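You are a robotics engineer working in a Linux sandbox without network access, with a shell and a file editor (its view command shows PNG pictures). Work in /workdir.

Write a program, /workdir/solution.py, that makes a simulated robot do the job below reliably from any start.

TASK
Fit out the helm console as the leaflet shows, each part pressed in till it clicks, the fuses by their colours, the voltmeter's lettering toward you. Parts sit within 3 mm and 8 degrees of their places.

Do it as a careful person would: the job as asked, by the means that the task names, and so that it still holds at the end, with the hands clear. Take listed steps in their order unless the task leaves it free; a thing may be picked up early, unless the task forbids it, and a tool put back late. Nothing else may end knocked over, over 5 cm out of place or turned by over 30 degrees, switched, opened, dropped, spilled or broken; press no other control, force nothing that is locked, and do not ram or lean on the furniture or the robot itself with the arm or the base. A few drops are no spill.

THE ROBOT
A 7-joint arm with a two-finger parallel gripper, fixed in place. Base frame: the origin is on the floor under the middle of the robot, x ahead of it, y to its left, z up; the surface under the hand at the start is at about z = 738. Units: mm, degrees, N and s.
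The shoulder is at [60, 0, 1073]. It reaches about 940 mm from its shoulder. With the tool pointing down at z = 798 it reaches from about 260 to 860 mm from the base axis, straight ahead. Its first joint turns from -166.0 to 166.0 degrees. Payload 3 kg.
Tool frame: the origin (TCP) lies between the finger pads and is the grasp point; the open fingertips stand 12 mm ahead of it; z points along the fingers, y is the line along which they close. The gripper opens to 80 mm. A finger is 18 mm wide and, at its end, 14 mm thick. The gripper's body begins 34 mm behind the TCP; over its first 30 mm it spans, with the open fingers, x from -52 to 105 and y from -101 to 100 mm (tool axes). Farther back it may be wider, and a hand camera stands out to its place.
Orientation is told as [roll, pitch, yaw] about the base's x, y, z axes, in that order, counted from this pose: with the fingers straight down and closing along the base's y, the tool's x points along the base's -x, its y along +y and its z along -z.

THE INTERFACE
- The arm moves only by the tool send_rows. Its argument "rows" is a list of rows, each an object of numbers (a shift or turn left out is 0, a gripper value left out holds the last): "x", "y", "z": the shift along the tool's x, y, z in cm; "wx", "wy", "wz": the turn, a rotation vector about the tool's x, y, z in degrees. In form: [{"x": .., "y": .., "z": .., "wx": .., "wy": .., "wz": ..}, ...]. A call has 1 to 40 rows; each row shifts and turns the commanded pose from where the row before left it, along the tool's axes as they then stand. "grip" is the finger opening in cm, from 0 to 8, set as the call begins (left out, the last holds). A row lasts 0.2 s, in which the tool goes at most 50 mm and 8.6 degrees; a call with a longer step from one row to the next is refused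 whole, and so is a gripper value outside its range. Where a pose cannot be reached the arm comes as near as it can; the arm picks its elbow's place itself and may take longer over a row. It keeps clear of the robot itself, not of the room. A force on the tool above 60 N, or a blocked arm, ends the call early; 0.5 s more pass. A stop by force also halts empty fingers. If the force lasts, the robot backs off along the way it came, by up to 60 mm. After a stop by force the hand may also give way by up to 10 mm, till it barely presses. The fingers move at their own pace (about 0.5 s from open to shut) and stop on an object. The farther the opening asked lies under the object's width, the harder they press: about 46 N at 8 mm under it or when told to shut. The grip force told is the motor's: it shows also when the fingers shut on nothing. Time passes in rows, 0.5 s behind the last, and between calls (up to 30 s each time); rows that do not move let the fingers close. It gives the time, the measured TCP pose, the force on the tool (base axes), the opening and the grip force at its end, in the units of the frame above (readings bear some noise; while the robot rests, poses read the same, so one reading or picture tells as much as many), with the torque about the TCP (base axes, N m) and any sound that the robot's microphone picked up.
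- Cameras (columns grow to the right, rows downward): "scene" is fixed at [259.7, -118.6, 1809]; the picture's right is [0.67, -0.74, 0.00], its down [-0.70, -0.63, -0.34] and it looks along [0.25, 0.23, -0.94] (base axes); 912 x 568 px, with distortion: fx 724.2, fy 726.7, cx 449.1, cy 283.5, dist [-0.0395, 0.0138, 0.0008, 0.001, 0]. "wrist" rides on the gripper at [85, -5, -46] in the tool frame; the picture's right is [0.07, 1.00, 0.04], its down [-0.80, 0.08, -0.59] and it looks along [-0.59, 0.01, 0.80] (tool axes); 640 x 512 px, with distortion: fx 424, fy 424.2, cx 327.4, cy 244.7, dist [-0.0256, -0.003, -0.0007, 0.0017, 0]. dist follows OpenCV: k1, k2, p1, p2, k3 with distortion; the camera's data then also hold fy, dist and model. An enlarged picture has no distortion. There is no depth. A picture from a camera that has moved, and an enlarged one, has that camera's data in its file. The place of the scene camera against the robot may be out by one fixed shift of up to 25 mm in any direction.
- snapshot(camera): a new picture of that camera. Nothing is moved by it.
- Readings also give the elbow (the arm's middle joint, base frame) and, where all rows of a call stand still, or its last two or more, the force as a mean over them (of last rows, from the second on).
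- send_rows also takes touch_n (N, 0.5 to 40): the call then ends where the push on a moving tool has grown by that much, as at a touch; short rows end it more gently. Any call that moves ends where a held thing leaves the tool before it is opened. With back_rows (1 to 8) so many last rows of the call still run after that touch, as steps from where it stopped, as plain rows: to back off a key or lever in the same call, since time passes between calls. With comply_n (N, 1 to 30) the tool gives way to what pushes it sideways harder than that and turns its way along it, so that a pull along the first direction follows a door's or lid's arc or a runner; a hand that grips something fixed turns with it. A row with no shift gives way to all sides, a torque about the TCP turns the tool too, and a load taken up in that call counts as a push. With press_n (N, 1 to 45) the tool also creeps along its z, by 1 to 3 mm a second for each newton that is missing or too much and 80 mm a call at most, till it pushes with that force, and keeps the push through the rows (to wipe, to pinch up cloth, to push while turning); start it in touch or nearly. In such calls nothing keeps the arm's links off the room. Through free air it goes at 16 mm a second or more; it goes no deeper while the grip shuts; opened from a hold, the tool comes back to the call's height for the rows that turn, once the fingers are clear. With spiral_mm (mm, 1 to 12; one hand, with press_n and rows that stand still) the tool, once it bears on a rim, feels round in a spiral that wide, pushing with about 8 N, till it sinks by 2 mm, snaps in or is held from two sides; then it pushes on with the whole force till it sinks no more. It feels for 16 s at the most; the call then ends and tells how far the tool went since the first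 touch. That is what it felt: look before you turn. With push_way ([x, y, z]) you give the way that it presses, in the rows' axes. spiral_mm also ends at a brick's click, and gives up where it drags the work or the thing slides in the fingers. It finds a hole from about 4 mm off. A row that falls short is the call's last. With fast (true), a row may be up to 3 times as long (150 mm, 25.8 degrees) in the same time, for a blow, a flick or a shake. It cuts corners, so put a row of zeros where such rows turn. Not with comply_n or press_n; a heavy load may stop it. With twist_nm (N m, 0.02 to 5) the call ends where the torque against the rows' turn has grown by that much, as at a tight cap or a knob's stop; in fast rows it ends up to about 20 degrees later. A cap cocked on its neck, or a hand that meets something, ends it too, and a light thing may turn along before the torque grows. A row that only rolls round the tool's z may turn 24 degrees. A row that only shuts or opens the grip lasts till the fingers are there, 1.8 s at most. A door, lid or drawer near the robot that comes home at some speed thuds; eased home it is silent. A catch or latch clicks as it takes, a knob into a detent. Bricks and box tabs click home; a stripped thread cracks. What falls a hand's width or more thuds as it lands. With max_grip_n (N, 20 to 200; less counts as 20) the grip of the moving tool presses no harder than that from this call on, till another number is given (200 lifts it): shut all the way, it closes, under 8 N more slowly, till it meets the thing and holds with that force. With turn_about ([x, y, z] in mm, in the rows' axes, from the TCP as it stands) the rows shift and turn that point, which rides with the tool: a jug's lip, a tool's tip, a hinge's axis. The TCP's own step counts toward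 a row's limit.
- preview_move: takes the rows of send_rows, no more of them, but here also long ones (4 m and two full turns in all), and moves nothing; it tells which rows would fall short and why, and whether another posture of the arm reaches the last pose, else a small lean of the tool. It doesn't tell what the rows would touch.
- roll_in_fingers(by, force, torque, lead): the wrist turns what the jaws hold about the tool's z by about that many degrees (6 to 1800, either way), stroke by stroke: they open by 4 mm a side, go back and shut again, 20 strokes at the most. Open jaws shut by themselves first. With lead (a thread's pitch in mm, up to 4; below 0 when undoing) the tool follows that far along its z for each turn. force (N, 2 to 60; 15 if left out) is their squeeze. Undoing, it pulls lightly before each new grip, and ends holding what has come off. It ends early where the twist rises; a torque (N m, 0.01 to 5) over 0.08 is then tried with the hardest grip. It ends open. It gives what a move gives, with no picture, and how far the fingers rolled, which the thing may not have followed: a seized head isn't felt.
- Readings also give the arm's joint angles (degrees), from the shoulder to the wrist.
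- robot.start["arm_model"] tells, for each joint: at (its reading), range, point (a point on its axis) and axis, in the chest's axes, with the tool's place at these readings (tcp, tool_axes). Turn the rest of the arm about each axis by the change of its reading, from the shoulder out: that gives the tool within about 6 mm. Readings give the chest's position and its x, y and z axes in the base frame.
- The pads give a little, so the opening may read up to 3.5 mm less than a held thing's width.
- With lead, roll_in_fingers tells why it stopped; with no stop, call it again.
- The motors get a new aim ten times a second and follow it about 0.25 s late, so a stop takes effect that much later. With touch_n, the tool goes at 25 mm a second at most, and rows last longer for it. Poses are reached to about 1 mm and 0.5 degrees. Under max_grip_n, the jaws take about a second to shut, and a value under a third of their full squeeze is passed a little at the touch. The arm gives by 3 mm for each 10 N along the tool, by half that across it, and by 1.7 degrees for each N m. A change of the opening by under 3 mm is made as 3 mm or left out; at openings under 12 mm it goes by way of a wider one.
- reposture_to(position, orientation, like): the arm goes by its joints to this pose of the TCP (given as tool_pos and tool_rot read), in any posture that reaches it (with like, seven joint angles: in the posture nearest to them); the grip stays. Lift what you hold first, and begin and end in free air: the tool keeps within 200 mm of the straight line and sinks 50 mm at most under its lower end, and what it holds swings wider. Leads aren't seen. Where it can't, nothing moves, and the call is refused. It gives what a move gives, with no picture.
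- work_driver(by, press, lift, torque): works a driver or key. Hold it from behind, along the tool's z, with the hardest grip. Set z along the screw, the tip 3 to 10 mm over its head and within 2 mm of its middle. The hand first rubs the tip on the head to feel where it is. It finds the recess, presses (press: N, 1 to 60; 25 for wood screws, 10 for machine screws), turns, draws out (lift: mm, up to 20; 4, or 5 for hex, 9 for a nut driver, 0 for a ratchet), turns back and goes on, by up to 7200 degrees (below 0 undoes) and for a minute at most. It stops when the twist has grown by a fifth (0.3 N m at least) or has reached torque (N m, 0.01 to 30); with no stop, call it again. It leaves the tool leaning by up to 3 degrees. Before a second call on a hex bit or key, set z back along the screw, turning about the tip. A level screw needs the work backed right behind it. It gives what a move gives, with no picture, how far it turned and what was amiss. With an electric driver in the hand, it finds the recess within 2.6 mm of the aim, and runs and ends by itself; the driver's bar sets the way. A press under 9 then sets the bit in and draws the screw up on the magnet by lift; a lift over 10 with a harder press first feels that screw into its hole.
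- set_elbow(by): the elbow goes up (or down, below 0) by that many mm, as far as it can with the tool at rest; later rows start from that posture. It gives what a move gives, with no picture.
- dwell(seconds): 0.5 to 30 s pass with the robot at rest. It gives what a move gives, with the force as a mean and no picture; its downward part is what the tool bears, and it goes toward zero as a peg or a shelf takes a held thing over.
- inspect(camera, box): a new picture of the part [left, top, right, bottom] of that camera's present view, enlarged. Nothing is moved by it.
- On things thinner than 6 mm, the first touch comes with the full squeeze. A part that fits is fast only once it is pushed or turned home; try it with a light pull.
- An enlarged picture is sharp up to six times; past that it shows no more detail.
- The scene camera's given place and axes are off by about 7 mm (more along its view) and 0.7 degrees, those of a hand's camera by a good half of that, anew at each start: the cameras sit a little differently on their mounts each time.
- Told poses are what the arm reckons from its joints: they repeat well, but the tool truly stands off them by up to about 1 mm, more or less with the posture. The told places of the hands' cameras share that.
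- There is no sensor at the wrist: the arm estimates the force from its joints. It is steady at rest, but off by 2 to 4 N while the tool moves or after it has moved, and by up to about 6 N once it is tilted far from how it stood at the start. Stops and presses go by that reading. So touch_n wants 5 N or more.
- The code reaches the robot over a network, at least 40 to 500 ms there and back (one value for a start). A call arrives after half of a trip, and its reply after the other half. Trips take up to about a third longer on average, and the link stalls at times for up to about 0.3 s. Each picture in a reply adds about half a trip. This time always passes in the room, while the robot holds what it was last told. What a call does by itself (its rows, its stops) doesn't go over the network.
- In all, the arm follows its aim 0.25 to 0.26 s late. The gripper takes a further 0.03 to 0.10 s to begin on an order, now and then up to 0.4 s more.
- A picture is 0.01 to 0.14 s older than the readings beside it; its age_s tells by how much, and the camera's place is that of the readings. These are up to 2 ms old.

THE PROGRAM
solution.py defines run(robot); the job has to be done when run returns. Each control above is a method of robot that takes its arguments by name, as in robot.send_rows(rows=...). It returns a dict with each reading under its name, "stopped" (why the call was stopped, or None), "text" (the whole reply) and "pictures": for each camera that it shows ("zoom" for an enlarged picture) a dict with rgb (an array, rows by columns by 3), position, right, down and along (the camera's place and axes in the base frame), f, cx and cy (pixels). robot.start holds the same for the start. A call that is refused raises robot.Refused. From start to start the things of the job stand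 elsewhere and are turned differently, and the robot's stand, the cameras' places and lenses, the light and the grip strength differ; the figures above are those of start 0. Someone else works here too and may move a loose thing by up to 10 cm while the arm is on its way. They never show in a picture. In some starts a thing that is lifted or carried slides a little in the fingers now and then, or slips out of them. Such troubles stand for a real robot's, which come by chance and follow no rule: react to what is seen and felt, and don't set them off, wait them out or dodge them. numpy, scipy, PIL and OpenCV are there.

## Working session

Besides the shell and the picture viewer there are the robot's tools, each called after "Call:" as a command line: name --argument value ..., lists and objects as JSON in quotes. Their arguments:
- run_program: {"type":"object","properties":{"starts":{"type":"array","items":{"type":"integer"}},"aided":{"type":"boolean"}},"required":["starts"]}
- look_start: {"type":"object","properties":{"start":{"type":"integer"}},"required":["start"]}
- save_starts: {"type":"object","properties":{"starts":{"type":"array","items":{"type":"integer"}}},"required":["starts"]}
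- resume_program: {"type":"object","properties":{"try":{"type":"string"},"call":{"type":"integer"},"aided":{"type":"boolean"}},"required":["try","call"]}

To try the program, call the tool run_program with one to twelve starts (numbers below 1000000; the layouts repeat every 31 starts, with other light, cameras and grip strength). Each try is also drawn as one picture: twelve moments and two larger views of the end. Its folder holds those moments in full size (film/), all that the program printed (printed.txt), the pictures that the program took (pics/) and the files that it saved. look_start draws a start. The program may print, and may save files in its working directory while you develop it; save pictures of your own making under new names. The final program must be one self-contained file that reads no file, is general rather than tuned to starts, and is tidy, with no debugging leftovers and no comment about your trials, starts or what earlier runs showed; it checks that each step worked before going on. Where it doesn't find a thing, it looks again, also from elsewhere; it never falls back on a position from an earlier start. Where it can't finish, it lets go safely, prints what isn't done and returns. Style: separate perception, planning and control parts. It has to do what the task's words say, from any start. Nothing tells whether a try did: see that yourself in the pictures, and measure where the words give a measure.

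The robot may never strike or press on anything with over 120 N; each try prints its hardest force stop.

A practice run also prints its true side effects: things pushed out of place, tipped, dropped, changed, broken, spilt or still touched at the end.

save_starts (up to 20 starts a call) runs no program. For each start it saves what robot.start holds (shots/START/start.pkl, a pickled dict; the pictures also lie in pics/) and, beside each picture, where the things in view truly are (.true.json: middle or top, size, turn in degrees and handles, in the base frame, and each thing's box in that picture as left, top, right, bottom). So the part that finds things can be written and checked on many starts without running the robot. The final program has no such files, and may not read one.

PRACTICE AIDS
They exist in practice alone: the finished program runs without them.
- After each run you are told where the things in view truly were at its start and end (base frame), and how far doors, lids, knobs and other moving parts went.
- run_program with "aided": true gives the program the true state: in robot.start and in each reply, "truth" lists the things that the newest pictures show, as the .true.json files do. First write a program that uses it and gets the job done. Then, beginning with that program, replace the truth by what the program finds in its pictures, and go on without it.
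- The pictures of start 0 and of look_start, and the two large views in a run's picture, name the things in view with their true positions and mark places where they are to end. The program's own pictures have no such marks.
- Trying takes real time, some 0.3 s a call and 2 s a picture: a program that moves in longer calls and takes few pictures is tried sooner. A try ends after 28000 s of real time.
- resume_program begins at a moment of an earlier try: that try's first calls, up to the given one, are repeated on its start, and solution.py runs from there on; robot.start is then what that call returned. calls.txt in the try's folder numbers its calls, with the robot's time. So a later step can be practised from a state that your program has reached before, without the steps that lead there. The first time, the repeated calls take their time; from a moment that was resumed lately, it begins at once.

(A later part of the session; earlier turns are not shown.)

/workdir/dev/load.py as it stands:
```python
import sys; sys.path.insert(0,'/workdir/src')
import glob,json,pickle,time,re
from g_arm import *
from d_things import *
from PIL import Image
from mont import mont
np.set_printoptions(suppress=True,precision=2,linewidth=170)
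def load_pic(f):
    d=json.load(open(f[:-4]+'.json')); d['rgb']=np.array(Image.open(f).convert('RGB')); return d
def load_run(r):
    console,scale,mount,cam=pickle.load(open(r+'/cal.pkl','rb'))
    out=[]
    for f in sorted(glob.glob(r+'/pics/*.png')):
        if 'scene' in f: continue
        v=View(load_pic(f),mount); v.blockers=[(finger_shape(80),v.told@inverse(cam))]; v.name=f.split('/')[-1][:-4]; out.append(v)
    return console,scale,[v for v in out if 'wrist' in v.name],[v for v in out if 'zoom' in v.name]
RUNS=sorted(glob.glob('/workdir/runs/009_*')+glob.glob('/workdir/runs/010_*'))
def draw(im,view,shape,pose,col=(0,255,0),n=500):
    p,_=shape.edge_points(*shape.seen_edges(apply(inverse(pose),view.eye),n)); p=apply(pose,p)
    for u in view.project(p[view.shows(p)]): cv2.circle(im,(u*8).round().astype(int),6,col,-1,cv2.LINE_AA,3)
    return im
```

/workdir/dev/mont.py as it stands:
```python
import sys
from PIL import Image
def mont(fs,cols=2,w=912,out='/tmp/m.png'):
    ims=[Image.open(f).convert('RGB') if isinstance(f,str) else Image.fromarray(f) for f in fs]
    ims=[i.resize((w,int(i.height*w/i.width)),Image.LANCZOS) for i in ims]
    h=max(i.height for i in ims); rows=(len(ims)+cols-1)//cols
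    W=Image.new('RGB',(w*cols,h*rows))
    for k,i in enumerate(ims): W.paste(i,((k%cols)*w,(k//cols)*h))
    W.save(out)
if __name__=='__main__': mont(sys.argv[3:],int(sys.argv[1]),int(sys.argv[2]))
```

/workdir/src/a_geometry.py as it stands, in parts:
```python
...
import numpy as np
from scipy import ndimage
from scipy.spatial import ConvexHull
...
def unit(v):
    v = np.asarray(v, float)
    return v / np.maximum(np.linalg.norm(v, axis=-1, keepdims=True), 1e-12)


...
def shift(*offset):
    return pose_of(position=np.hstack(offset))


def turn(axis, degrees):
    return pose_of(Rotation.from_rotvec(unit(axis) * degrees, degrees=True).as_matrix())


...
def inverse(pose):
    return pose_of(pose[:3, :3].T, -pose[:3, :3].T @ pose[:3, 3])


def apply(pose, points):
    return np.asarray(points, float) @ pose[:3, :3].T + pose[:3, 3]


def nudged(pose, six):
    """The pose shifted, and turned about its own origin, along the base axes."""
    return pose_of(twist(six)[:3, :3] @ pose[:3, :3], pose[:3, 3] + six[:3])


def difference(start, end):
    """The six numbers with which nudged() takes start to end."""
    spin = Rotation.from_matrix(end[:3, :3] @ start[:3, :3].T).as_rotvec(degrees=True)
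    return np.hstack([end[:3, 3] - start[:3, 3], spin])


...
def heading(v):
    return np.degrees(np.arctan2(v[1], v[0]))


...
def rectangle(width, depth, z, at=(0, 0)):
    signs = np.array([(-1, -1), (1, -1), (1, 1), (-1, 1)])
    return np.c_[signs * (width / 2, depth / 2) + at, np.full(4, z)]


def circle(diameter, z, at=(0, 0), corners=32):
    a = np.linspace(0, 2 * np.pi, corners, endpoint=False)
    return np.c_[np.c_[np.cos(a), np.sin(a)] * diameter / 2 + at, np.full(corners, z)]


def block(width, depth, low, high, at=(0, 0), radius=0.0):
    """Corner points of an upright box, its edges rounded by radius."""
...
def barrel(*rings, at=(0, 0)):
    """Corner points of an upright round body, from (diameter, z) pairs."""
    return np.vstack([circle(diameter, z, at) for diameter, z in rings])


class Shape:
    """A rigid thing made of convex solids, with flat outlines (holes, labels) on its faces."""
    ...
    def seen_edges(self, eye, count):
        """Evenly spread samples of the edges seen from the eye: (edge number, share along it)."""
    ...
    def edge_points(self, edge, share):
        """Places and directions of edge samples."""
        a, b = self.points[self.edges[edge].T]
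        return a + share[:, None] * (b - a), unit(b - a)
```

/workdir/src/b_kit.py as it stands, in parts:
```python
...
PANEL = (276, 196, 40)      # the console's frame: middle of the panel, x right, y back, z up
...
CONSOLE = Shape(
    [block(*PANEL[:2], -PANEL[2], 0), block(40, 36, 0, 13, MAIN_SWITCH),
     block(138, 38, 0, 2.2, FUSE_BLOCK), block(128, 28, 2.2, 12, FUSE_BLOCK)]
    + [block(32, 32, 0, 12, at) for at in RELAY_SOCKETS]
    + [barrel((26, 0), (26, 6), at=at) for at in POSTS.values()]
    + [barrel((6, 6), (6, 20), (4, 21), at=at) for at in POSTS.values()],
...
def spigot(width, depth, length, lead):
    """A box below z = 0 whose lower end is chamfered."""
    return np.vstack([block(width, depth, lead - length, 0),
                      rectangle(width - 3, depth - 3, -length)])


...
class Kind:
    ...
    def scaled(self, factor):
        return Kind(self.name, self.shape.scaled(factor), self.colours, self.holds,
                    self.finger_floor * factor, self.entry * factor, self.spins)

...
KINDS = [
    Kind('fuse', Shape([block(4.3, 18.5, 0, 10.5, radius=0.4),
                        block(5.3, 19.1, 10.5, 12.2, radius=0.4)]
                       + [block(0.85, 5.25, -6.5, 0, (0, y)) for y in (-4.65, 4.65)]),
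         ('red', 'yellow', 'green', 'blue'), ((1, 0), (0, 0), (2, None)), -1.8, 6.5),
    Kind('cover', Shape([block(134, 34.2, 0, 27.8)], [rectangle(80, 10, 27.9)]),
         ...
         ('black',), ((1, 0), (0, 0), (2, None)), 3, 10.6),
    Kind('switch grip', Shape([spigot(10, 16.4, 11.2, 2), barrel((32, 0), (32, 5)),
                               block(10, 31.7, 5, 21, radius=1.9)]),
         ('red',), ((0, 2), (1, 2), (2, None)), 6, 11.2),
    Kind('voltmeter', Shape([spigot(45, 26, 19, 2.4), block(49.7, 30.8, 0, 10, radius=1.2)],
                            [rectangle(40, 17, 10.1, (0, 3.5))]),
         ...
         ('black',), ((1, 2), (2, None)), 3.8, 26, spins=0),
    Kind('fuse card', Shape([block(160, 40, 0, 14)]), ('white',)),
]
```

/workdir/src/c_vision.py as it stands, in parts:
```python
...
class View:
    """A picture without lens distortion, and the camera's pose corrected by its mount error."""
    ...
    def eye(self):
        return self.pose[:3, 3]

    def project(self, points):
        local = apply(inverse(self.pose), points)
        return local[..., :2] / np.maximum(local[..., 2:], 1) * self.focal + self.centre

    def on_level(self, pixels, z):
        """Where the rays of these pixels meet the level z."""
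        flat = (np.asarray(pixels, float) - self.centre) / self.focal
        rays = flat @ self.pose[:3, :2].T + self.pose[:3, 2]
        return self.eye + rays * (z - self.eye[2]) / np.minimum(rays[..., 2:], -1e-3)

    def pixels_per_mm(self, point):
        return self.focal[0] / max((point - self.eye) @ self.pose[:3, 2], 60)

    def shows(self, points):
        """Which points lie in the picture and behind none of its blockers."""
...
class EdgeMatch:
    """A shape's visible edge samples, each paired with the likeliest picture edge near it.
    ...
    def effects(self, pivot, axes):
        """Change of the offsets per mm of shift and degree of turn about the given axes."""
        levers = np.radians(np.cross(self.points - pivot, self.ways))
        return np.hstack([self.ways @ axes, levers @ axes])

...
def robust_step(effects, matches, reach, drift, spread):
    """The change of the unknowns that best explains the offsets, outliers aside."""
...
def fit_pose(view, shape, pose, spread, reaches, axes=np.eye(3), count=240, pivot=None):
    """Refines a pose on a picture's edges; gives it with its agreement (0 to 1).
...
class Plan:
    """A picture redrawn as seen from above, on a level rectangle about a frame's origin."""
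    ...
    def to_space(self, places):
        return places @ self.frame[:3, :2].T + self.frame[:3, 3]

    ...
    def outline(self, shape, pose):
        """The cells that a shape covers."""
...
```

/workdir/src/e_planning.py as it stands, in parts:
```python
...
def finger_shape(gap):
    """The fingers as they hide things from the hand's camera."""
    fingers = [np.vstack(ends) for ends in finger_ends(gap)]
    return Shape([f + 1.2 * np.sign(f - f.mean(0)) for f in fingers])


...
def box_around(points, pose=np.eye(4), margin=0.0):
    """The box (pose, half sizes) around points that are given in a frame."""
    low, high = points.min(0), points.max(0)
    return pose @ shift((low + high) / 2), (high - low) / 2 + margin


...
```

View /tmp/m.png

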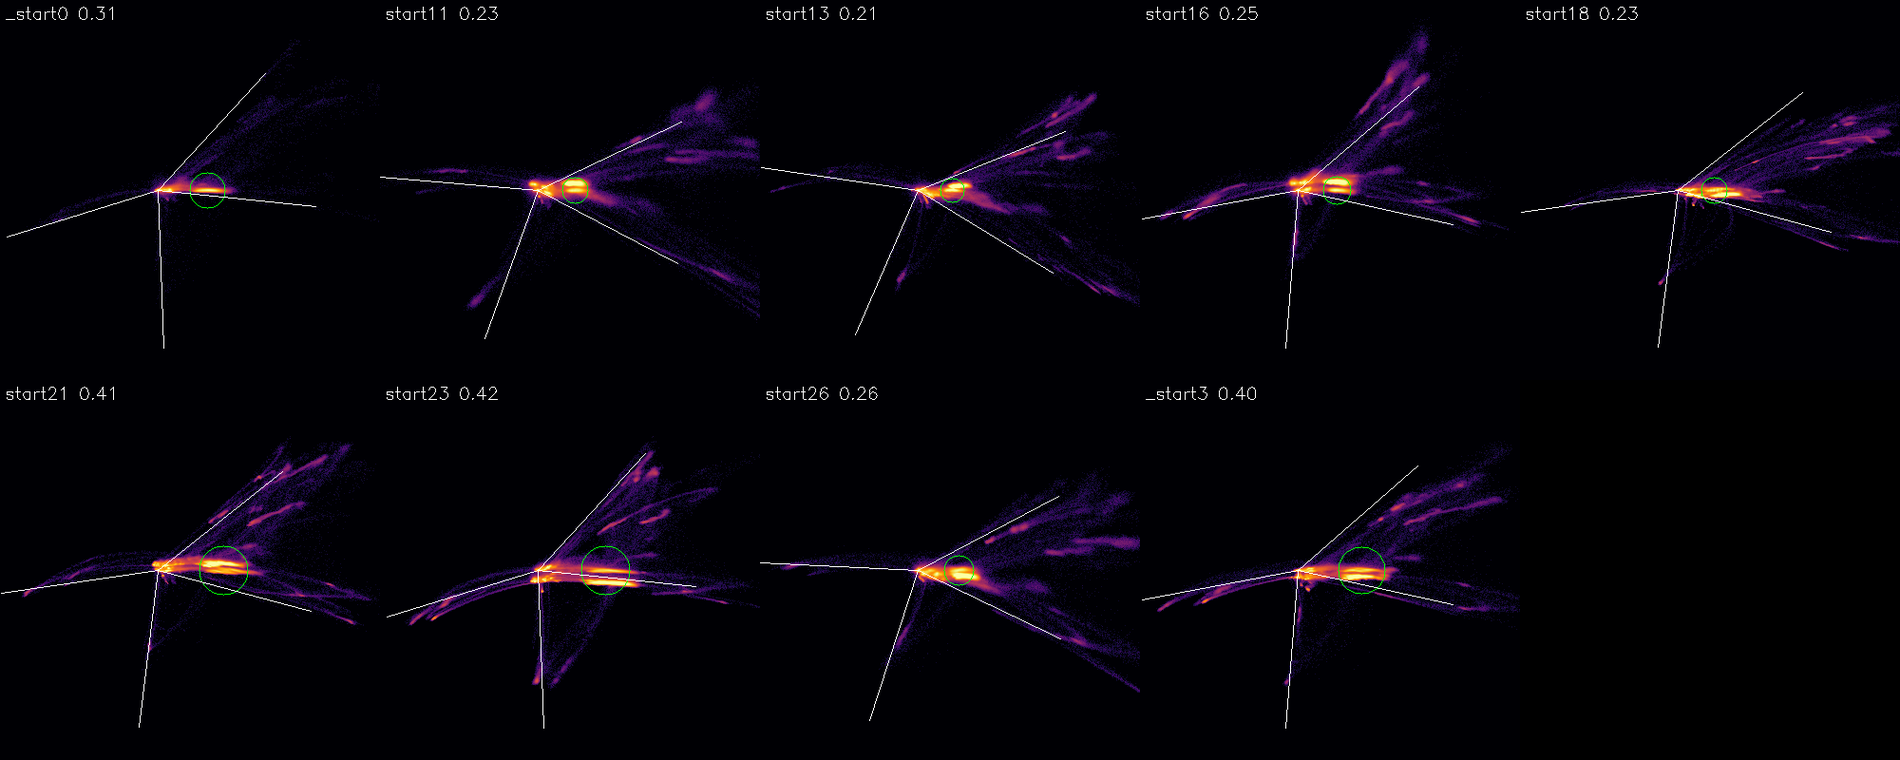

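```bash
cd /workdir; cat > src/d_things.py <<'E'
from c_vision import *  # BUILD-DROP


# ======================================================================================
# Perception: the table and what lies on it
# ======================================================================================

def tint_and_light(rgb):
    logs = np.log(rgb + 8.0)
    return logs - logs.mean(-1, keepdims=True), logs.mean(-1)


def grown(mask, *radii):
    """A mask grown (or shrunk, below 0) by each radius in turn."""
    mask = mask.astype(np.uint8)
    for radius in radii:
        size = 2 * int(round(abs(radius))) + 1
        kernel = cv2.getStructuringElement(cv2.MORPH_ELLIPSE, (size, size))
        mask = (cv2.dilate if radius > 0 else cv2.erode)(mask, kernel)
    return mask > 0


class Palette:
    """Tells colours apart, given how the grey panel and the table look in this light."""

    HUES = {'red': (2, -0.6, -1.4), 'yellow': (1.2, 0.8, -2), 'green': (-1.4, 1.9, -0.5),
            'blue': (-1, 0, 1)}

    def __init__(self, view, console, shape):
        plan = Plan(view, console, (-230, -170), (230, 170), 2)
        tint, light = tint_and_light(plan.rgb)
        covered = plan.outline(shape, console)
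        panel = plan.seen & covered & (light > np.median(light[plan.seen & covered]))
        self.grey = np.median(tint[panel], axis=0)
        self.table = np.median(tint[plan.seen & ~covered], axis=0) - self.grey

    def _split(self, rgb):
        """Tint, its part along the table's tint, the size of its other part, and light."""
        tint, light = tint_and_light(rgb)
        tint = tint - self.grey
        along = tint @ unit(self.table)
        return tint, along, np.linalg.norm(tint - along[..., None] * unit(self.table), axis=-1), light

    def bare(self, plan):
        """The cells of a plan that show the table, in light or in shade."""
        tint, along, across, light = self._split(cv2.GaussianBlur(plan.rgb, (0, 0), 0.5 / plan.step))
        usual = np.linalg.norm(self.table)
        bare = plan.seen & (along > 0.55 * usual) & (along < usual + 0.22) & (across < 0.13)
        looks = np.dstack([tint, light])
        window = (int(70 / plan.step),) * 2
        for _ in range(2):
            sure = grown(bare, -2 / plan.step)
            if not sure.any():
                return sure
            around = ((cv2.blur(looks * sure[..., None], window) + 0.02 * np.median(looks[sure], 0))
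                      / (cv2.blur(1.0 * sure, window) + 0.02)[..., None])
            allowed = 0.025 + 0.25 * np.linalg.norm(around[..., :3], axis=2)
            bare = (plan.seen & (np.linalg.norm(tint - around[..., :3], axis=2) < allowed)
                    & (light > around[..., 3] - 0.65) & (light < around[..., 3] + 0.4))
        return bare

    def colour(self, rgb, share=0.12):
        """The strong colour among some pixels, if at least that share has one."""
        tint, along, across, _ = self._split(rgb)
        strong = ((across > 0.2) | (along < -0.2)
                  | (along > np.linalg.norm(self.table) + 0.2)) & (rgb.max(-1) > 55)
        if not len(rgb) or strong.mean() < share:
            return None
        hue = np.median(tint[strong], axis=0)
        return max(self.HUES, key=lambda name: unit(self.HUES[name]) @ hue)


def blobs(plan, palette):
    """Masks of the things that stand out from the table; mere shade has no sharp edge."""
    cell = 1 / plan.step
    other = grown(plan.seen & ~palette.bare(plan), 1.5 * cell, -1.5 * cell)
    labels, count = ndimage.label(grown(ndimage.binary_fill_holes(other), -cell, cell))
    logs = np.log(plan.rgb + 8)
    jump = cv2.morphologyEx(logs, cv2.MORPH_GRADIENT, np.ones((2 * round(cell) + 1,) * 2)).max(2)
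    sharp = (jump > 0.17) & grown(plan.seen, -3 * cell)
    areas = np.bincount(labels.ravel(), minlength=count + 1) * plan.step ** 2
    edges = np.bincount(labels[sharp], minlength=count + 1) * plan.step ** 2
    return [labels == k for k in range(1, count + 1) if areas[k] > 60 and edges[k] > 25]


@dataclass(eq=False)
class Thing:
    """Something on the table or on the console; kind is None if it is not of the kit."""
    kind: Kind
    shape: Shape
    pose: np.ndarray
    colour: str = None
    score: float = 0.0

    @property
    def middle(self):
        return apply(self.pose, self.shape.middle)


def overlap(a, b):
    return np.count_nonzero(a & b) / max(np.count_nonzero(a | b), 1)


def centroid(mask):
    moments = cv2.moments(mask.view(np.uint8), True)
    return np.array([moments['m10'], moments['m01']]) / max(moments['m00'], 1)


def likely_poses(plan, mask, kind):
    """The resting poses in which a kind of part would best cover a blob: (overlap, pose)."""
    middle, area = centroid(mask), np.count_nonzero(mask)
    found = []
    for rest in kind.rests:
        is_round = not kind.spins and abs(rest[2, 2]) > 0.99
        place, tried = plan.low + middle * plan.step, []
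        for yaw in range(0, 1 if is_round else 360, 5 if kind.shape.radius > 50 else 12):
            for _ in range(3 if not tried else 2):
                pose = plan.frame @ shift(place, 0) @ turn(Z, yaw) @ rest
                covered = plan.outline(kind.shape, pose) & plan.seen
                place = place + (middle - centroid(covered)) * plan.step * covered.any()
            tried.append((overlap(covered, mask), pose))
            if not 0.45 < np.count_nonzero(covered) / area < 3:
                break
        found += [now for before, now, after
                  in zip(tried[-1:] + tried, tried, tried[1:] + tried[:1])
                  if now[0] >= max(before[0], after[0]) - 0.01]
    return sorted(found, key=lambda f: -f[0])


ON_TABLE = np.array([6, 6, 0.05, 0.05, 0.05, 15])


def identify(plan, mask, palette, kinds):
    """The part of the kit that best explains a blob, or None."""
    colour = palette.colour(plan.rgb[mask])
    best = None
    for kind in kinds:
        colours = [c for c in kind.colours if c == colour or not (colour or c in palette.HUES)]
        poses = likely_poses(plan, mask, kind) if colours else []
        for cover, pose in poses[:24]:
            if cover < max(0.3 if colours == ['clear'] else 0.6, poses[0][0] - 0.15):
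                break
            pose, agreement = fit_pose(plan.view, kind.shape, pose, ON_TABLE, (3, 2, 1.2, 0.7),
                                       count=160)
            score = agreement + overlap(plan.outline(kind.shape, pose) & plan.seen, mask)
            if best is None or score > best.score:
                best = Thing(kind, kind.shape, pose, colours[0], score)
    return best
E
cat > dev/t8.py <<'E'
from load import *
ims=[]
for r in [x for x in RUNS if any(x.endswith('start'+a) for a in sys.argv[1:])]:
    c,s,W,Zs=load_run(r); sh=CONSOLE.scaled(s); pal=Palette(W[2],c,sh); kinds=[k.scaled(s) for k in KINDS]
    tz=c[2,3]-40*s; t0=time.time()
    for v in Zs:
        v.blockers.append((sh,c))
        mid=v.on_level(v.size/2,tz); rad=v.size[1]/2/v.pixels_per_mm(mid)*1.25
        plan=Plan(v,shift(mid),(-rad,-rad),(rad,rad),max(.5,rad/100))
        B=blobs(plan,pal)
        if not B: continue
        m=min(B,key=lambda b:np.linalg.norm(plan.low+centroid(b)*plan.step))
        if np.linalg.norm(plan.low+centroid(m)*plan.step)>15: continue
        th=identify(plan,m,pal,kinds)
        im=v.rgb.copy()
        for cn in cv2.findContours(m.view(np.uint8),cv2.RETR_EXTERNAL,cv2.CHAIN_APPROX_NONE)[0]:
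            cv2.polylines(im,[v.project(plan.to_space(plan.low+cn[:,0]*plan.step)).astype(np.int32)],True,(0,0,255),2)
        if th:
            p,_=th.shape.edge_points(*th.shape.seen_edges(apply(inverse(th.pose),v.eye),200))
            for u in v.project(apply(th.pose,p)): cv2.circle(im,u.astype(int),2,(0,255,0),-1)
        im=im[30:-30,90:-90].copy()
        if th: cv2.putText(im,'%s %s %.2f'%(th.colour[:3],th.kind.name[:7],th.score),(5,45),0,1.5,(255,255,255),3)
        ims.append(im)
    print(r,len(Zs),time.time()-t0)
mont(ims,11,175)
E
cd dev; python3 t8.py 13 18 21
```

```text
/workdir/runs/010_start13 23 11.182387590408325
/workdir/runs/010_start18 33 10.024611234664917
/workdir/runs/010_start21 28 11.627402782440186
```

View /tmp/m.png

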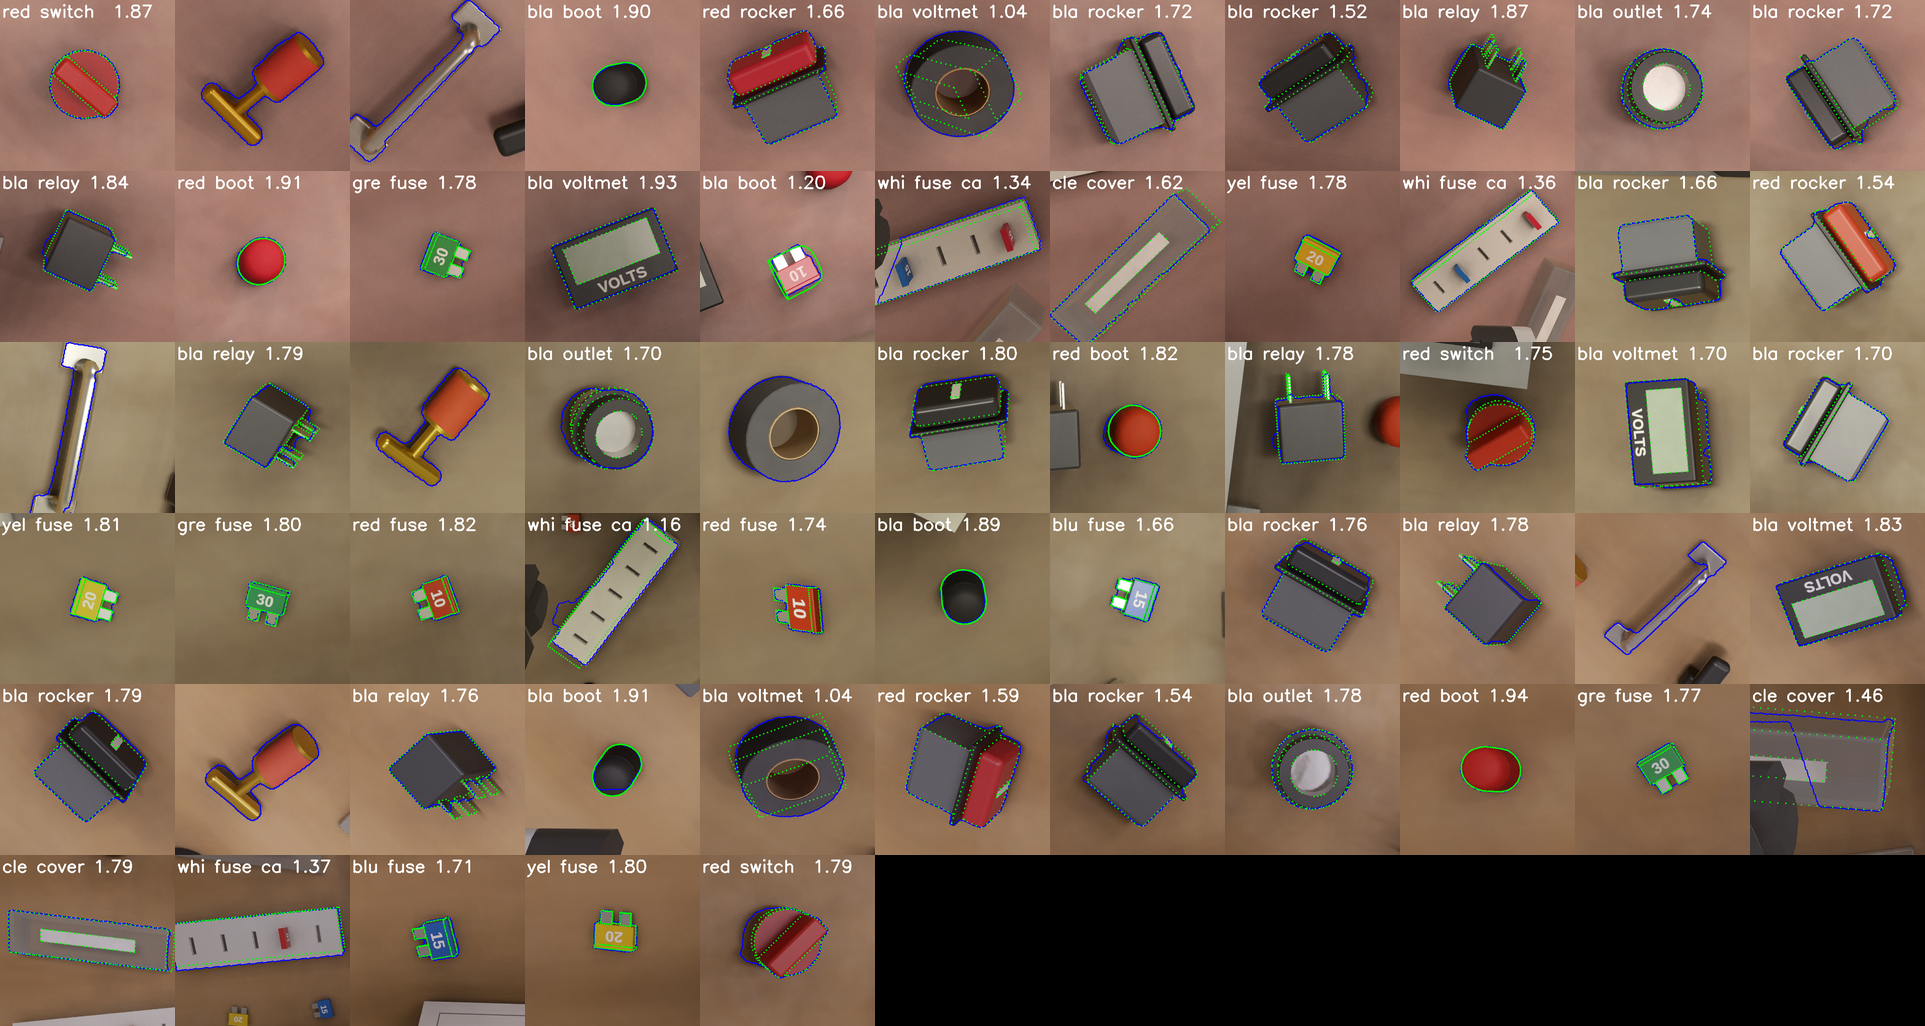

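```bash
cd /workdir/dev; cat > t9.py <<'E'
from load import *
inst=[]
for r in RUNS[1:]:
    c,s,W,Zs=load_run(r); sh=CONSOLE.scaled(s); pal=Palette(W[2],c,sh); kinds=[k.scaled(s) for k in KINDS]
    tz=c[2,3]-40*s; o=[]
    for v in Zs:
        v.blockers.append((sh,c))
        mid=v.on_level(v.size/2,tz); rad=v.size[1]/2/v.pixels_per_mm(mid)*1.25
        plan=Plan(v,shift(mid),(-rad,-rad),(rad,rad),max(.5,rad/100))
        B=blobs(plan,pal)
        if not B: continue
        m=min(B,key=lambda b:np.linalg.norm(plan.low+centroid(b)*plan.step))
        if np.linalg.norm(plan.low+centroid(m)*plan.step)>15: continue
        th=identify(plan,m,pal,kinds)
        if th: inst.append((r,v.name,th.kind.name,th.pose,th.score,s,tz)); o.append('%s%s%.2f'%(th.kind.name[:4]+th.kind.name[5:6],np.round(th.pose[2,:3]).astype(int).tolist() if 're' in th.kind.name or 'card' in th.kind.name else '',th.score))
    print(r[-7:],' '.join(sorted(o)).replace(', ',','))
pickle.dump(inst,open('inst.pkl','wb'))
E
python3 t9.py
```

```text
start11 boot1.92 boot1.92 fuse1.62 fuse1.64 fuse1.77 fuse1.77 fuse1.78 fusec[0,0,-1]1.21 outlt1.70 rela[-1,0,0]1.88 rela[-1,0,0]1.90 rockr1.59 rockr1.64 rockr1.64 rockr1.70 swith1.85 volte1.04 volte1.64
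start13 boot1.20 boot1.90 boot1.91 cove1.62 fuse1.78 fuse1.78 fusec[0,0,1]1.34 fusec[0,0,1]1.36 outlt1.74 rela[-1,0,0]1.84 rela[-1,0,0]1.87 rockr1.52 rockr1.66 rockr1.72 rockr1.72 swith1.87 volte1.04 volte1.93
start16 boot1.92 boot1.93 cove0.53 cove1.74 fuse1.72 fuse1.75 fuse1.79 fuse1.80 outlt1.77 rela[-1,0,0]1.59 rela[-1,0,0]1.69 rockr0.84 rockr1.38 rockr1.55 rockr1.58 swith1.85 volte1.02 volte1.78
start18 boot1.82 boot1.89 fuse1.66 fuse1.74 fuse1.80 fuse1.81 fuse1.82 fusec[0,0,-1]1.16 outlt1.70 rela[-1,0,0]1.78 rela[-1,0,0]1.79 rockr1.54 rockr1.66 rockr1.70 rockr1.80 swith1.75 volte1.70
start21 boot1.91 boot1.94 cove1.46 cove1.79 fuse1.71 fuse1.77 fuse1.80 fusec[0,0,-1]1.37 outlt1.78 rela[-1,0,0]1.76 rela[-1,0,0]1.78 rockr1.54 rockr1.59 rockr1.76 rockr1.79 swith1.79 volte1.04 volte1.83
start23 boot1.86 boot1.89 cove1.84 fuse1.68 fuse1.68 fuse1.71 fuse1.76 outlt1.76 rela[-1,0,0]1.74 rela[-1,0,0]1.88 rockr1.38 rockr1.62 rockr1.76 rockr1.82 swith1.88 volte1.02 volte1.80
start26 boot1.90 boot1.94 cove1.66 fuse1.69 fuse1.70 fuse1.76 fuse1.80 fuse1.80 fusec[0,-1,0]1.33 outlt1.77 rela[-1,0,0]1.45 rela[-1,0,0]1.80 rockr1.56 rockr1.64 rockr1.65 rockr1.77 swith1.87 volte1.05 volte1.81
_start3 boot1.91 boot1.95 cove1.72 fuse1.68 fuse1.70 fuse1.71 fuse1.78 fusec[0,0,-1]1.16 fusec[0,0,1]1.60 outlt1.84 rela[-1,0,0]1.72 rela[-1,0,0]1.82 rockr1.59 rockr1.63 rockr1.65 rockr1.67 swith1.87 volte1.07 volte1.71
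```

```bash
cd /workdir/dev; cat > t10.py <<'E'
from load import *
inst=pickle.load(open('inst.pkl','rb'))
def getview(r,n):
    console,scale,mount,cam=pickle.load(open(r+'/cal.pkl','rb'))
    v=View(load_pic(f'{r}/pics/{n}.png'),mount); v.blockers=[(finger_shape(80),v.told@inverse(cam)),(CONSOLE.scaled(scale),console)]; return v
B={
'fuse card':(lambda a,b,c:Shape([block(a,b,0,c)]),[160,40,14]),
'rocker':(lambda w,d,L,bw,bd,bh,cw,cd,ch,r:Shape([spigot(w,d,L,2.3),block(bw,bd,0,bh,radius=.8),block(cw,cd,bh,ch,radius=r),block(11,4,ch,ch+.5)]),[20,36,25,24,45.8,2.5,20,40,13.9,2.6]),
'fuse':(lambda w,d,h,hw,hd,H,bw,bl,by:Shape([block(w,d,0,h,radius=.4),block(hw,hd,h,H,radius=.4)]+[block(.85,bw,-bl,0,(0,y)) for y in (-by,by)]),[4.3,18.5,10.5,5.3,19.1,12.2,5.25,6.5,4.65]),
'relay':(lambda w,d,h,bl,bw,bx,by:Shape([block(w,d,0,h,radius=1.2)]+[block(bw,.85,-bl,0,(x,y)) for x in (-bx,bx) for y in (-by,by)]),[27.8,27.8,24.8,10.6,6.25,6,8]),
'voltmeter':(lambda w,d,L,bw,bd,bh:Shape([spigot(w,d,L,2.4),block(bw,bd,0,bh,radius=1.2)],[rectangle(40,17,bh+.1,(0,3.5))]),[45,26,19,49.7,30.8,10]),
'outlet':(lambda d,L,fd,fh,td,th,hd:Shape([barrel((d-2.8,-L),(d,2.4-L),(d,0)),barrel((fd,0),(fd,fh)),barrel((td,fh),(td,th))],[circle(hd,th)]),[28.2,26,37,3,32,14,21]),
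'switch grip':(lambda L,d,h,w,l,H:Shape([spigot(10,16.4,L,2),barrel((d,0),(d,h)),block(w,l,h,H,radius=1.9)]),[11.2,32,5,10,31.7,21]),
'cover':(lambda a,b,c:Shape([block(a,b,0,c)],[rectangle(80,10,c+.1)]),[134,34.2,27.8]),
}
for name in sys.argv[1:] or B:
    f,p=B[name]; p=np.array(p,float); p0=p.copy()
    I=[[getview(i[0],i[1]),i[3],i[5],i[6]] for i in inst if i[2]==name and i[4]>(1.1 if 'card' in name else 1.45)]
    def settle(sh,pose,s,tz): return shift(0,0,tz-apply(pose,sh.points*s)[:,2].min())@pose
    for reach in ((5,4,3,3,2) if 'card' in name else ())+(1.5,1,1,.7,.7,.5,.5):
        sh=f(*p); dP=[f(*(p+.01*e)) for e in np.eye(len(p))]
        A=[];M=[]
        for k,it in enumerate(I):
            v,pose,s,tz=it; pose=it[1]=settle(sh,pose,s,tz)
            e,share=sh.seen_edges(apply(inverse(pose),v.eye)/s,400)
            P=apply(pose,sh.edge_points(e,share)[0]*s); ok=v.shows(P)
            m=EdgeMatch(v,sh,pose,reach,400,s); a=np.zeros((ok.sum(),len(p)+3*len(I)))
            for j,d in enumerate(dP):
                a_,b_=d.points[sh.edges[e].T]; Q=apply(settle(d,pose,s,tz),(a_+share[:,None]*(b_-a_))*s)
                a[:,j]=np.sum((Q-P)[ok]*m.ways,1)/.01
            a[:,len(p)+3*k:len(p)+3*k+3]=m.effects(pose[:3,3],np.eye(3))[:,[0,1,5]]; A.append(a);M.append(m)
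        st=robust_step(np.vstack(A),M,reach,np.r_[p-p0,np.zeros(3*len(I))],np.r_[np.full(len(p),5. if 'card' in name else 1.),np.full(3*len(I),5.)])
        p+=st[:len(p)]
        for k,it in enumerate(I): x,y,w=st[len(p)+3*k:][:3]; it[1]=nudged(it[1],np.array([x,y,0,0,0,w]))
    print(name,len(I),p0,'->',p,np.mean([m.agreement(.25) for m in M]).round(2))
E
python3 t10.py
```

```text
fuse card 8 [160.  40.  14.] -> [160.08  44.17  11.64] 0.83
rocker 29 [20.  36.  25.  24.  45.8  2.5 20.  40.  13.9  2.6] -> [20.45 36.22 24.71 23.17 45.64  2.35 20.12 40.02 14.14  3.08] 0.76
fuse 32 [ 4.3  18.5  10.5   5.3  19.1  12.2   5.25  6.5   4.65] -> [ 4.36 18.51 10.71  5.57 19.02 12.42  5.31  6.57  4.69] 0.89
relay 15 [27.8  27.8  24.8  10.6   6.25  6.    8.  ] -> [27.81 27.78 24.79 10.59  6.27  6.    7.99] 0.92
voltmeter 8 [45.  26.  19.  49.7 30.8 10. ] -> [44.87 26.08 18.7  49.73 30.72 11.04] 0.91
outlet 8 [28.2 26.  37.   3.  32.  14.  21. ] -> [28.21 25.87 36.97  3.02 32.02 13.6  20.67] 0.89
switch grip 8 [11.2 32.   5.  10.  31.7 21. ] -> [11.17 32.    4.93  9.86 31.78 20.74] 0.91
cover 7 [134.   34.2  27.8] -> [134.41  34.52  27.5 ] 0.8
```

```bash
cd /workdir/dev; cat > t11.py <<'E'
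from load import *
S={}
for r in RUNS:
    i=r.split('start')[1]; c,s,_,_=pickle.load(open(r+'/cal.pkl','rb')); feet=[]
    for cam in ('scene','wrist'):
        for t in json.load(open(f'../shots/{i}/pics/000_{cam}.true.json'))['things']:
            S.setdefault(t['name'],{})[i]=np.array(t['size'])/s
            if t['tilt'] in (0,90) and 'blade' not in t['name']: feet.append(t['foot_top_z'][0])
    print(i,round(c[2,3]-40*s,2),np.mean(feet).round(2),end=' | ')
for n,d in S.items(): print(n,len(d),np.mean(list(d.values()),0))
# leaflet
def board(w,h): return Shape([block(w,h,-3,0,(0,h/2))])
ims=[]
for r in RUNS:
    c,s,W,Zs=load_run(r); sh=CONSOLE.scaled(s); pal=Palette(W[2],c,sh); T=c@shift(0,0,-40*s)
    bare=seen=0
    for v in [W[1],W[2]]+W[7:10]:
        p=Plan(v,T,(-800,-400),(700,560),2); bare=bare|pal.bare(p); seen=seen|p.seen
    ims.append(np.dstack([bare*255,bare*255,seen*255]).astype(np.uint8)[::-1])
mont(ims,3,600)
E
python3 t11.py
```

```text
0 737.74 738.0 | 11 748.84 748.0 | 13 739.16 740.0 | 16 736.27 735.29 | 18 749.99 749.0 | 21 734.55 733.0 | 23 747.13 745.0 | 26 742.94 743.0 | 3 731.89 731.0 | lamp rocker 9 [24.92 45.87 39.08]
horn rocker 9 [24.92 45.87 39.08]
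voltmeter 9 [49.83 30.92 28.88]
power outlet barrel 9 [37.04 37.04 40.1 ]
main switch grip 9 [31.94 31.94 31.94]
cube relay 9 [27.86 27.86 35.34]
terminal boot 9 [20.84 20.84 19.82]
blade fuse 9 [ 5.1  19.26 18.8 ]
fuse cover 1 [135.08  35.02  28.02]
```

View /tmp/m.png

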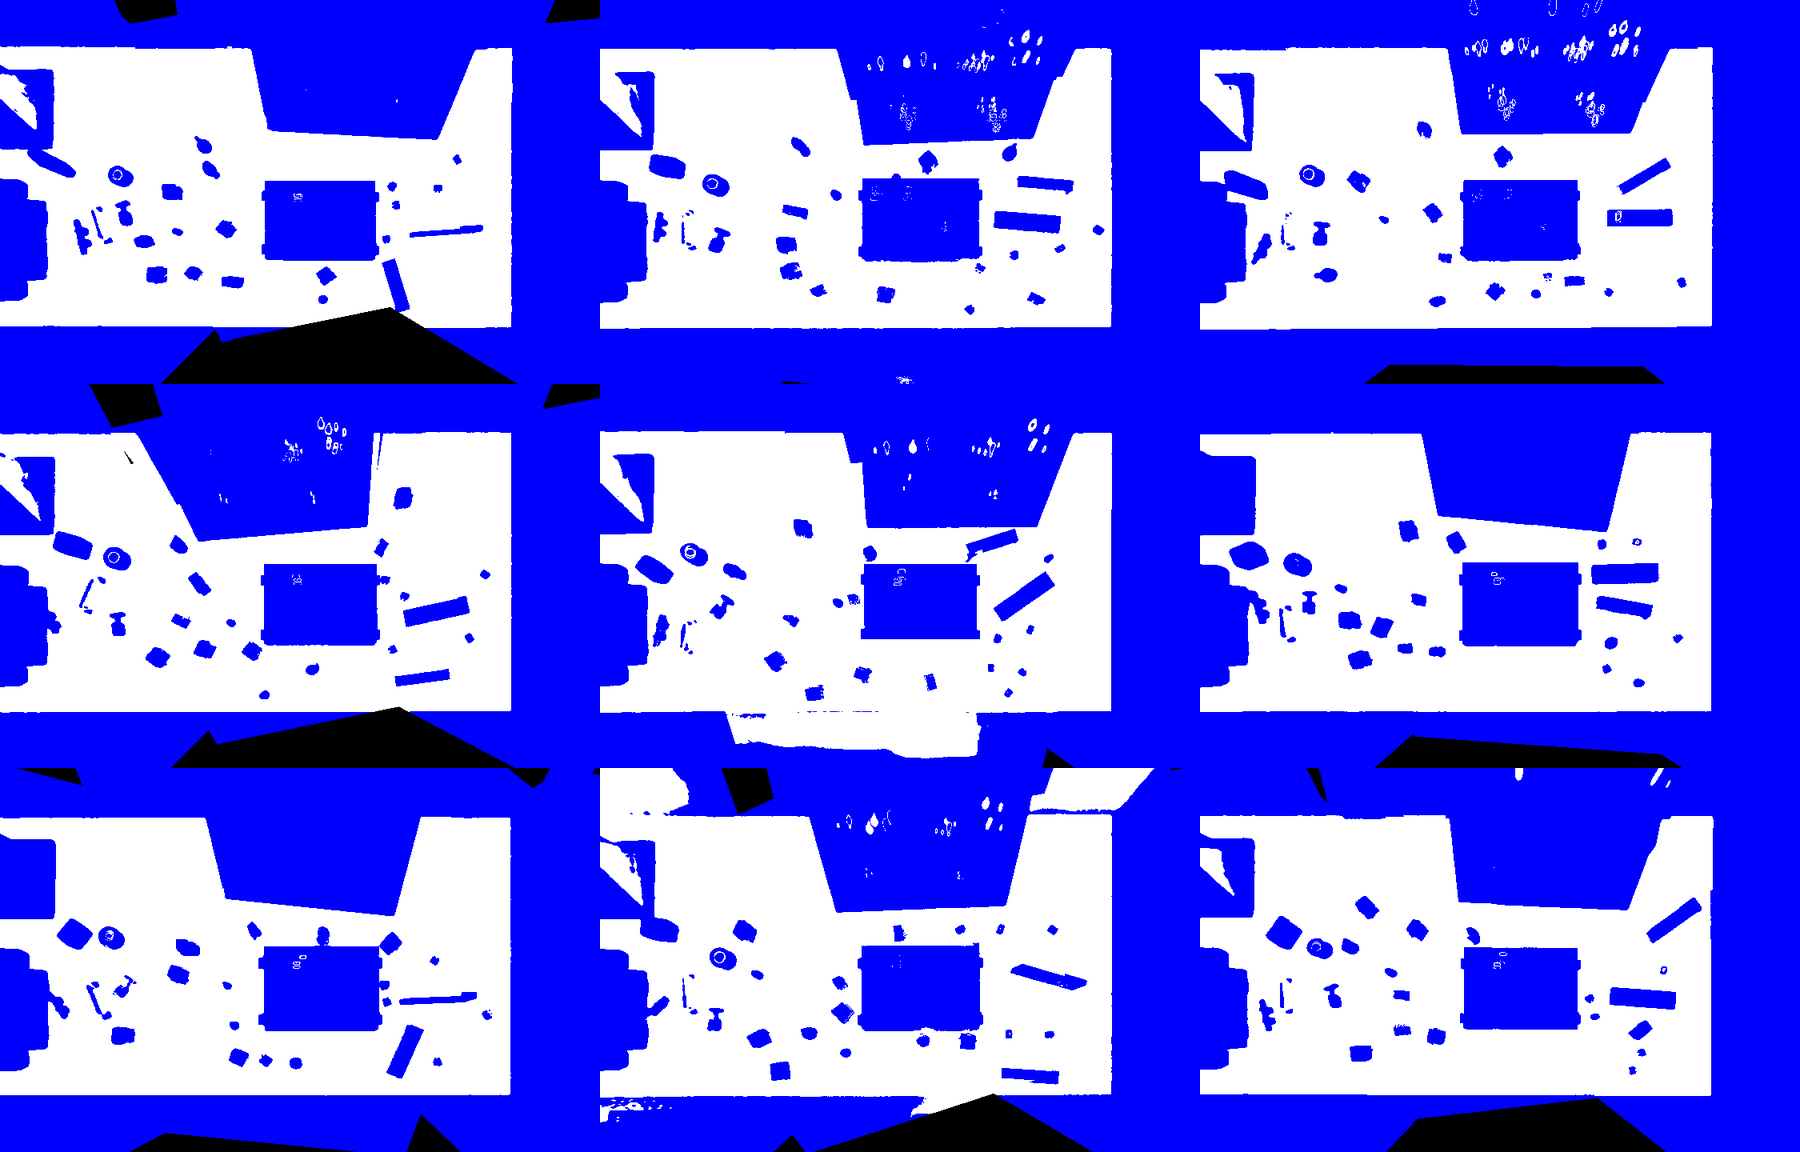

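```bash
cd /workdir; python3 - <<'E'
s=open('src/d_things.py').read()
s=s.replace('''def blobs(plan, palette):''','''class Room:
    """The table's edges, the walls behind them and the leaflet, measured about the console."""

    LEAFLET_LEAN, LEAFLET_SHAPE, WALL_GAP = 30, 0.72, 15

    def __init__(self, views, table, palette):
        plans = [Plan(view, table, (-800, -420), (700, 560), 2) for view in views]
        bare = grown(np.any([palette.bare(plan) for plan in plans], axis=0), -4, 4)
        xs, ys = plans[0].places[0, :, 0], plans[0].places[:, 0, 1]
        self.table = table
        self.low = np.array([xs[0], -self._edge(-ys[::-1], bare.mean(1)[::-1])])
        self.high = np.array([self._edge(xs, bare.mean(0)),
                              self._edge(ys, bare[:, np.abs(xs) > 280].mean(1))])
        walls = [block(400, 3000, -500, 1200, (self.high[0] + self.WALL_GAP + 200, 0)),
                 block(3000, 400, -500, 1200, (0, self.high[1] + 200))]
        self.boxes = [box_around(wall, table) for wall in walls]
        self.blockers = []
        self._add_leaflet(plans[0], bare)

    @staticmethod
    def _edge(places, share):
        drop = -ndimage.gaussian_filter1d(share, 2, order=1) * (places > PANEL[0] / 2 + 40)
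        return places[drop.argmax()]

    def _add_leaflet(self, plan, bare):
        xs, ys = plan.places[0, :, 0], plan.places[:, 0, 1]
        solid = grown(~bare & (plan.places[..., 1] > PANEL[1] / 2 + 35), 6, -26, 20)
        columns = np.flatnonzero(np.abs(xs) < 130)
        slope, start = stats.theilslopes(ys[solid[:, columns].argmax(0)], xs[columns], method='joint')[:2]
        if start > self.high[1] - 40:
            return
        rows = np.clip((start + slope * xs + 8 - ys[0]) / plan.step, 0, len(ys) - 1).astype(int)
        beside = xs[bare[rows, np.arange(len(xs))]]
        left, right = beside[beside < -130].max(initial=-300), beside[beside > 130].min(initial=300)
        middle, width = (left + right) / 2, right - left
        foot = (self.table @ shift(middle, start + slope * middle, 0)
                @ turn(Z, heading((1, slope))) @ turn(X, -self.LEAFLET_LEAN))
        board = block(width + 6, 300, -5, width * self.LEAFLET_SHAPE, (0, 147))
        self.boxes.append(box_around(board, foot))
        self.blockers.append((Shape([block(width + 6, 8, -3, width * self.LEAFLET_SHAPE)]), foot))

    def holds(self, points, margin):
        """Which points are over the table, at least margin from its edges."""
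        places = apply(inverse(self.table), points)[..., :2]
        return np.all((places > self.low + margin) & (places < self.high - margin), axis=-1)


def blobs(plan, palette):''')
open('src/d_things.py','w').write(s)
s=open('src/a_geometry.py').read().replace('from scipy import ndimage','from scipy import ndimage, stats')
open('src/a_geometry.py','w').write(s)
E
cd dev; cat > t12.py <<'E'
from load import *
ims=[]
for r in RUNS:
    c,s,W,Zs=load_run(r); sh=CONSOLE.scaled(s); pal=Palette(W[2],c,sh); T=c@shift(0,0,-40*s)
    t=time.time(); room=Room([W[1],W[2]]+W[7:10],T,pal); S,F=room.blockers[0]
    v=W[9]; im=draw(v.rgb.copy(),v,S,F,(255,0,0))
    best=max(((fit_pose(v,Shape([block(420,1,0,h)]),F@turn(X,a),np.array([8,8,.5,6,.1,2]),(8,6,4,2,1),F[:3,:3],pivot=F[:3,3]),h) for h in (270,280,290,300,310) for a in (-8,0,8)),key=lambda x:x[0][1])
    P=best[0][0]
    print(r[-7:],room.low,room.high,S.high[0]*2-6,round(time.time()-t,1),difference(np.eye(4),inverse(F)@P),best[1],round(best[0][1],2))
    draw(im,v,Shape([block(420,1,0,best[1])]),P)
    ims.append(im)
mont(ims,5,380)
E
python3 t12.py
```

```text
Traceback (most recent call last):
  File "/workdir/dev/t12.py", line 5, in <module>
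    t=time.time(); room=Room([W[1],W[2]]+W[7:10],T,pal); S,F=room.blockers[0]
                        ~~~~^^^^^^^^^^^^^^^^^^^^^^^^^^^
  File "/workdir/src/d_things.py", line 88, in __init__
    self.boxes = [box_around(wall, table) for wall in walls]
                  ^^^^^^^^^^
NameError: name 'box_around' is not defined
```

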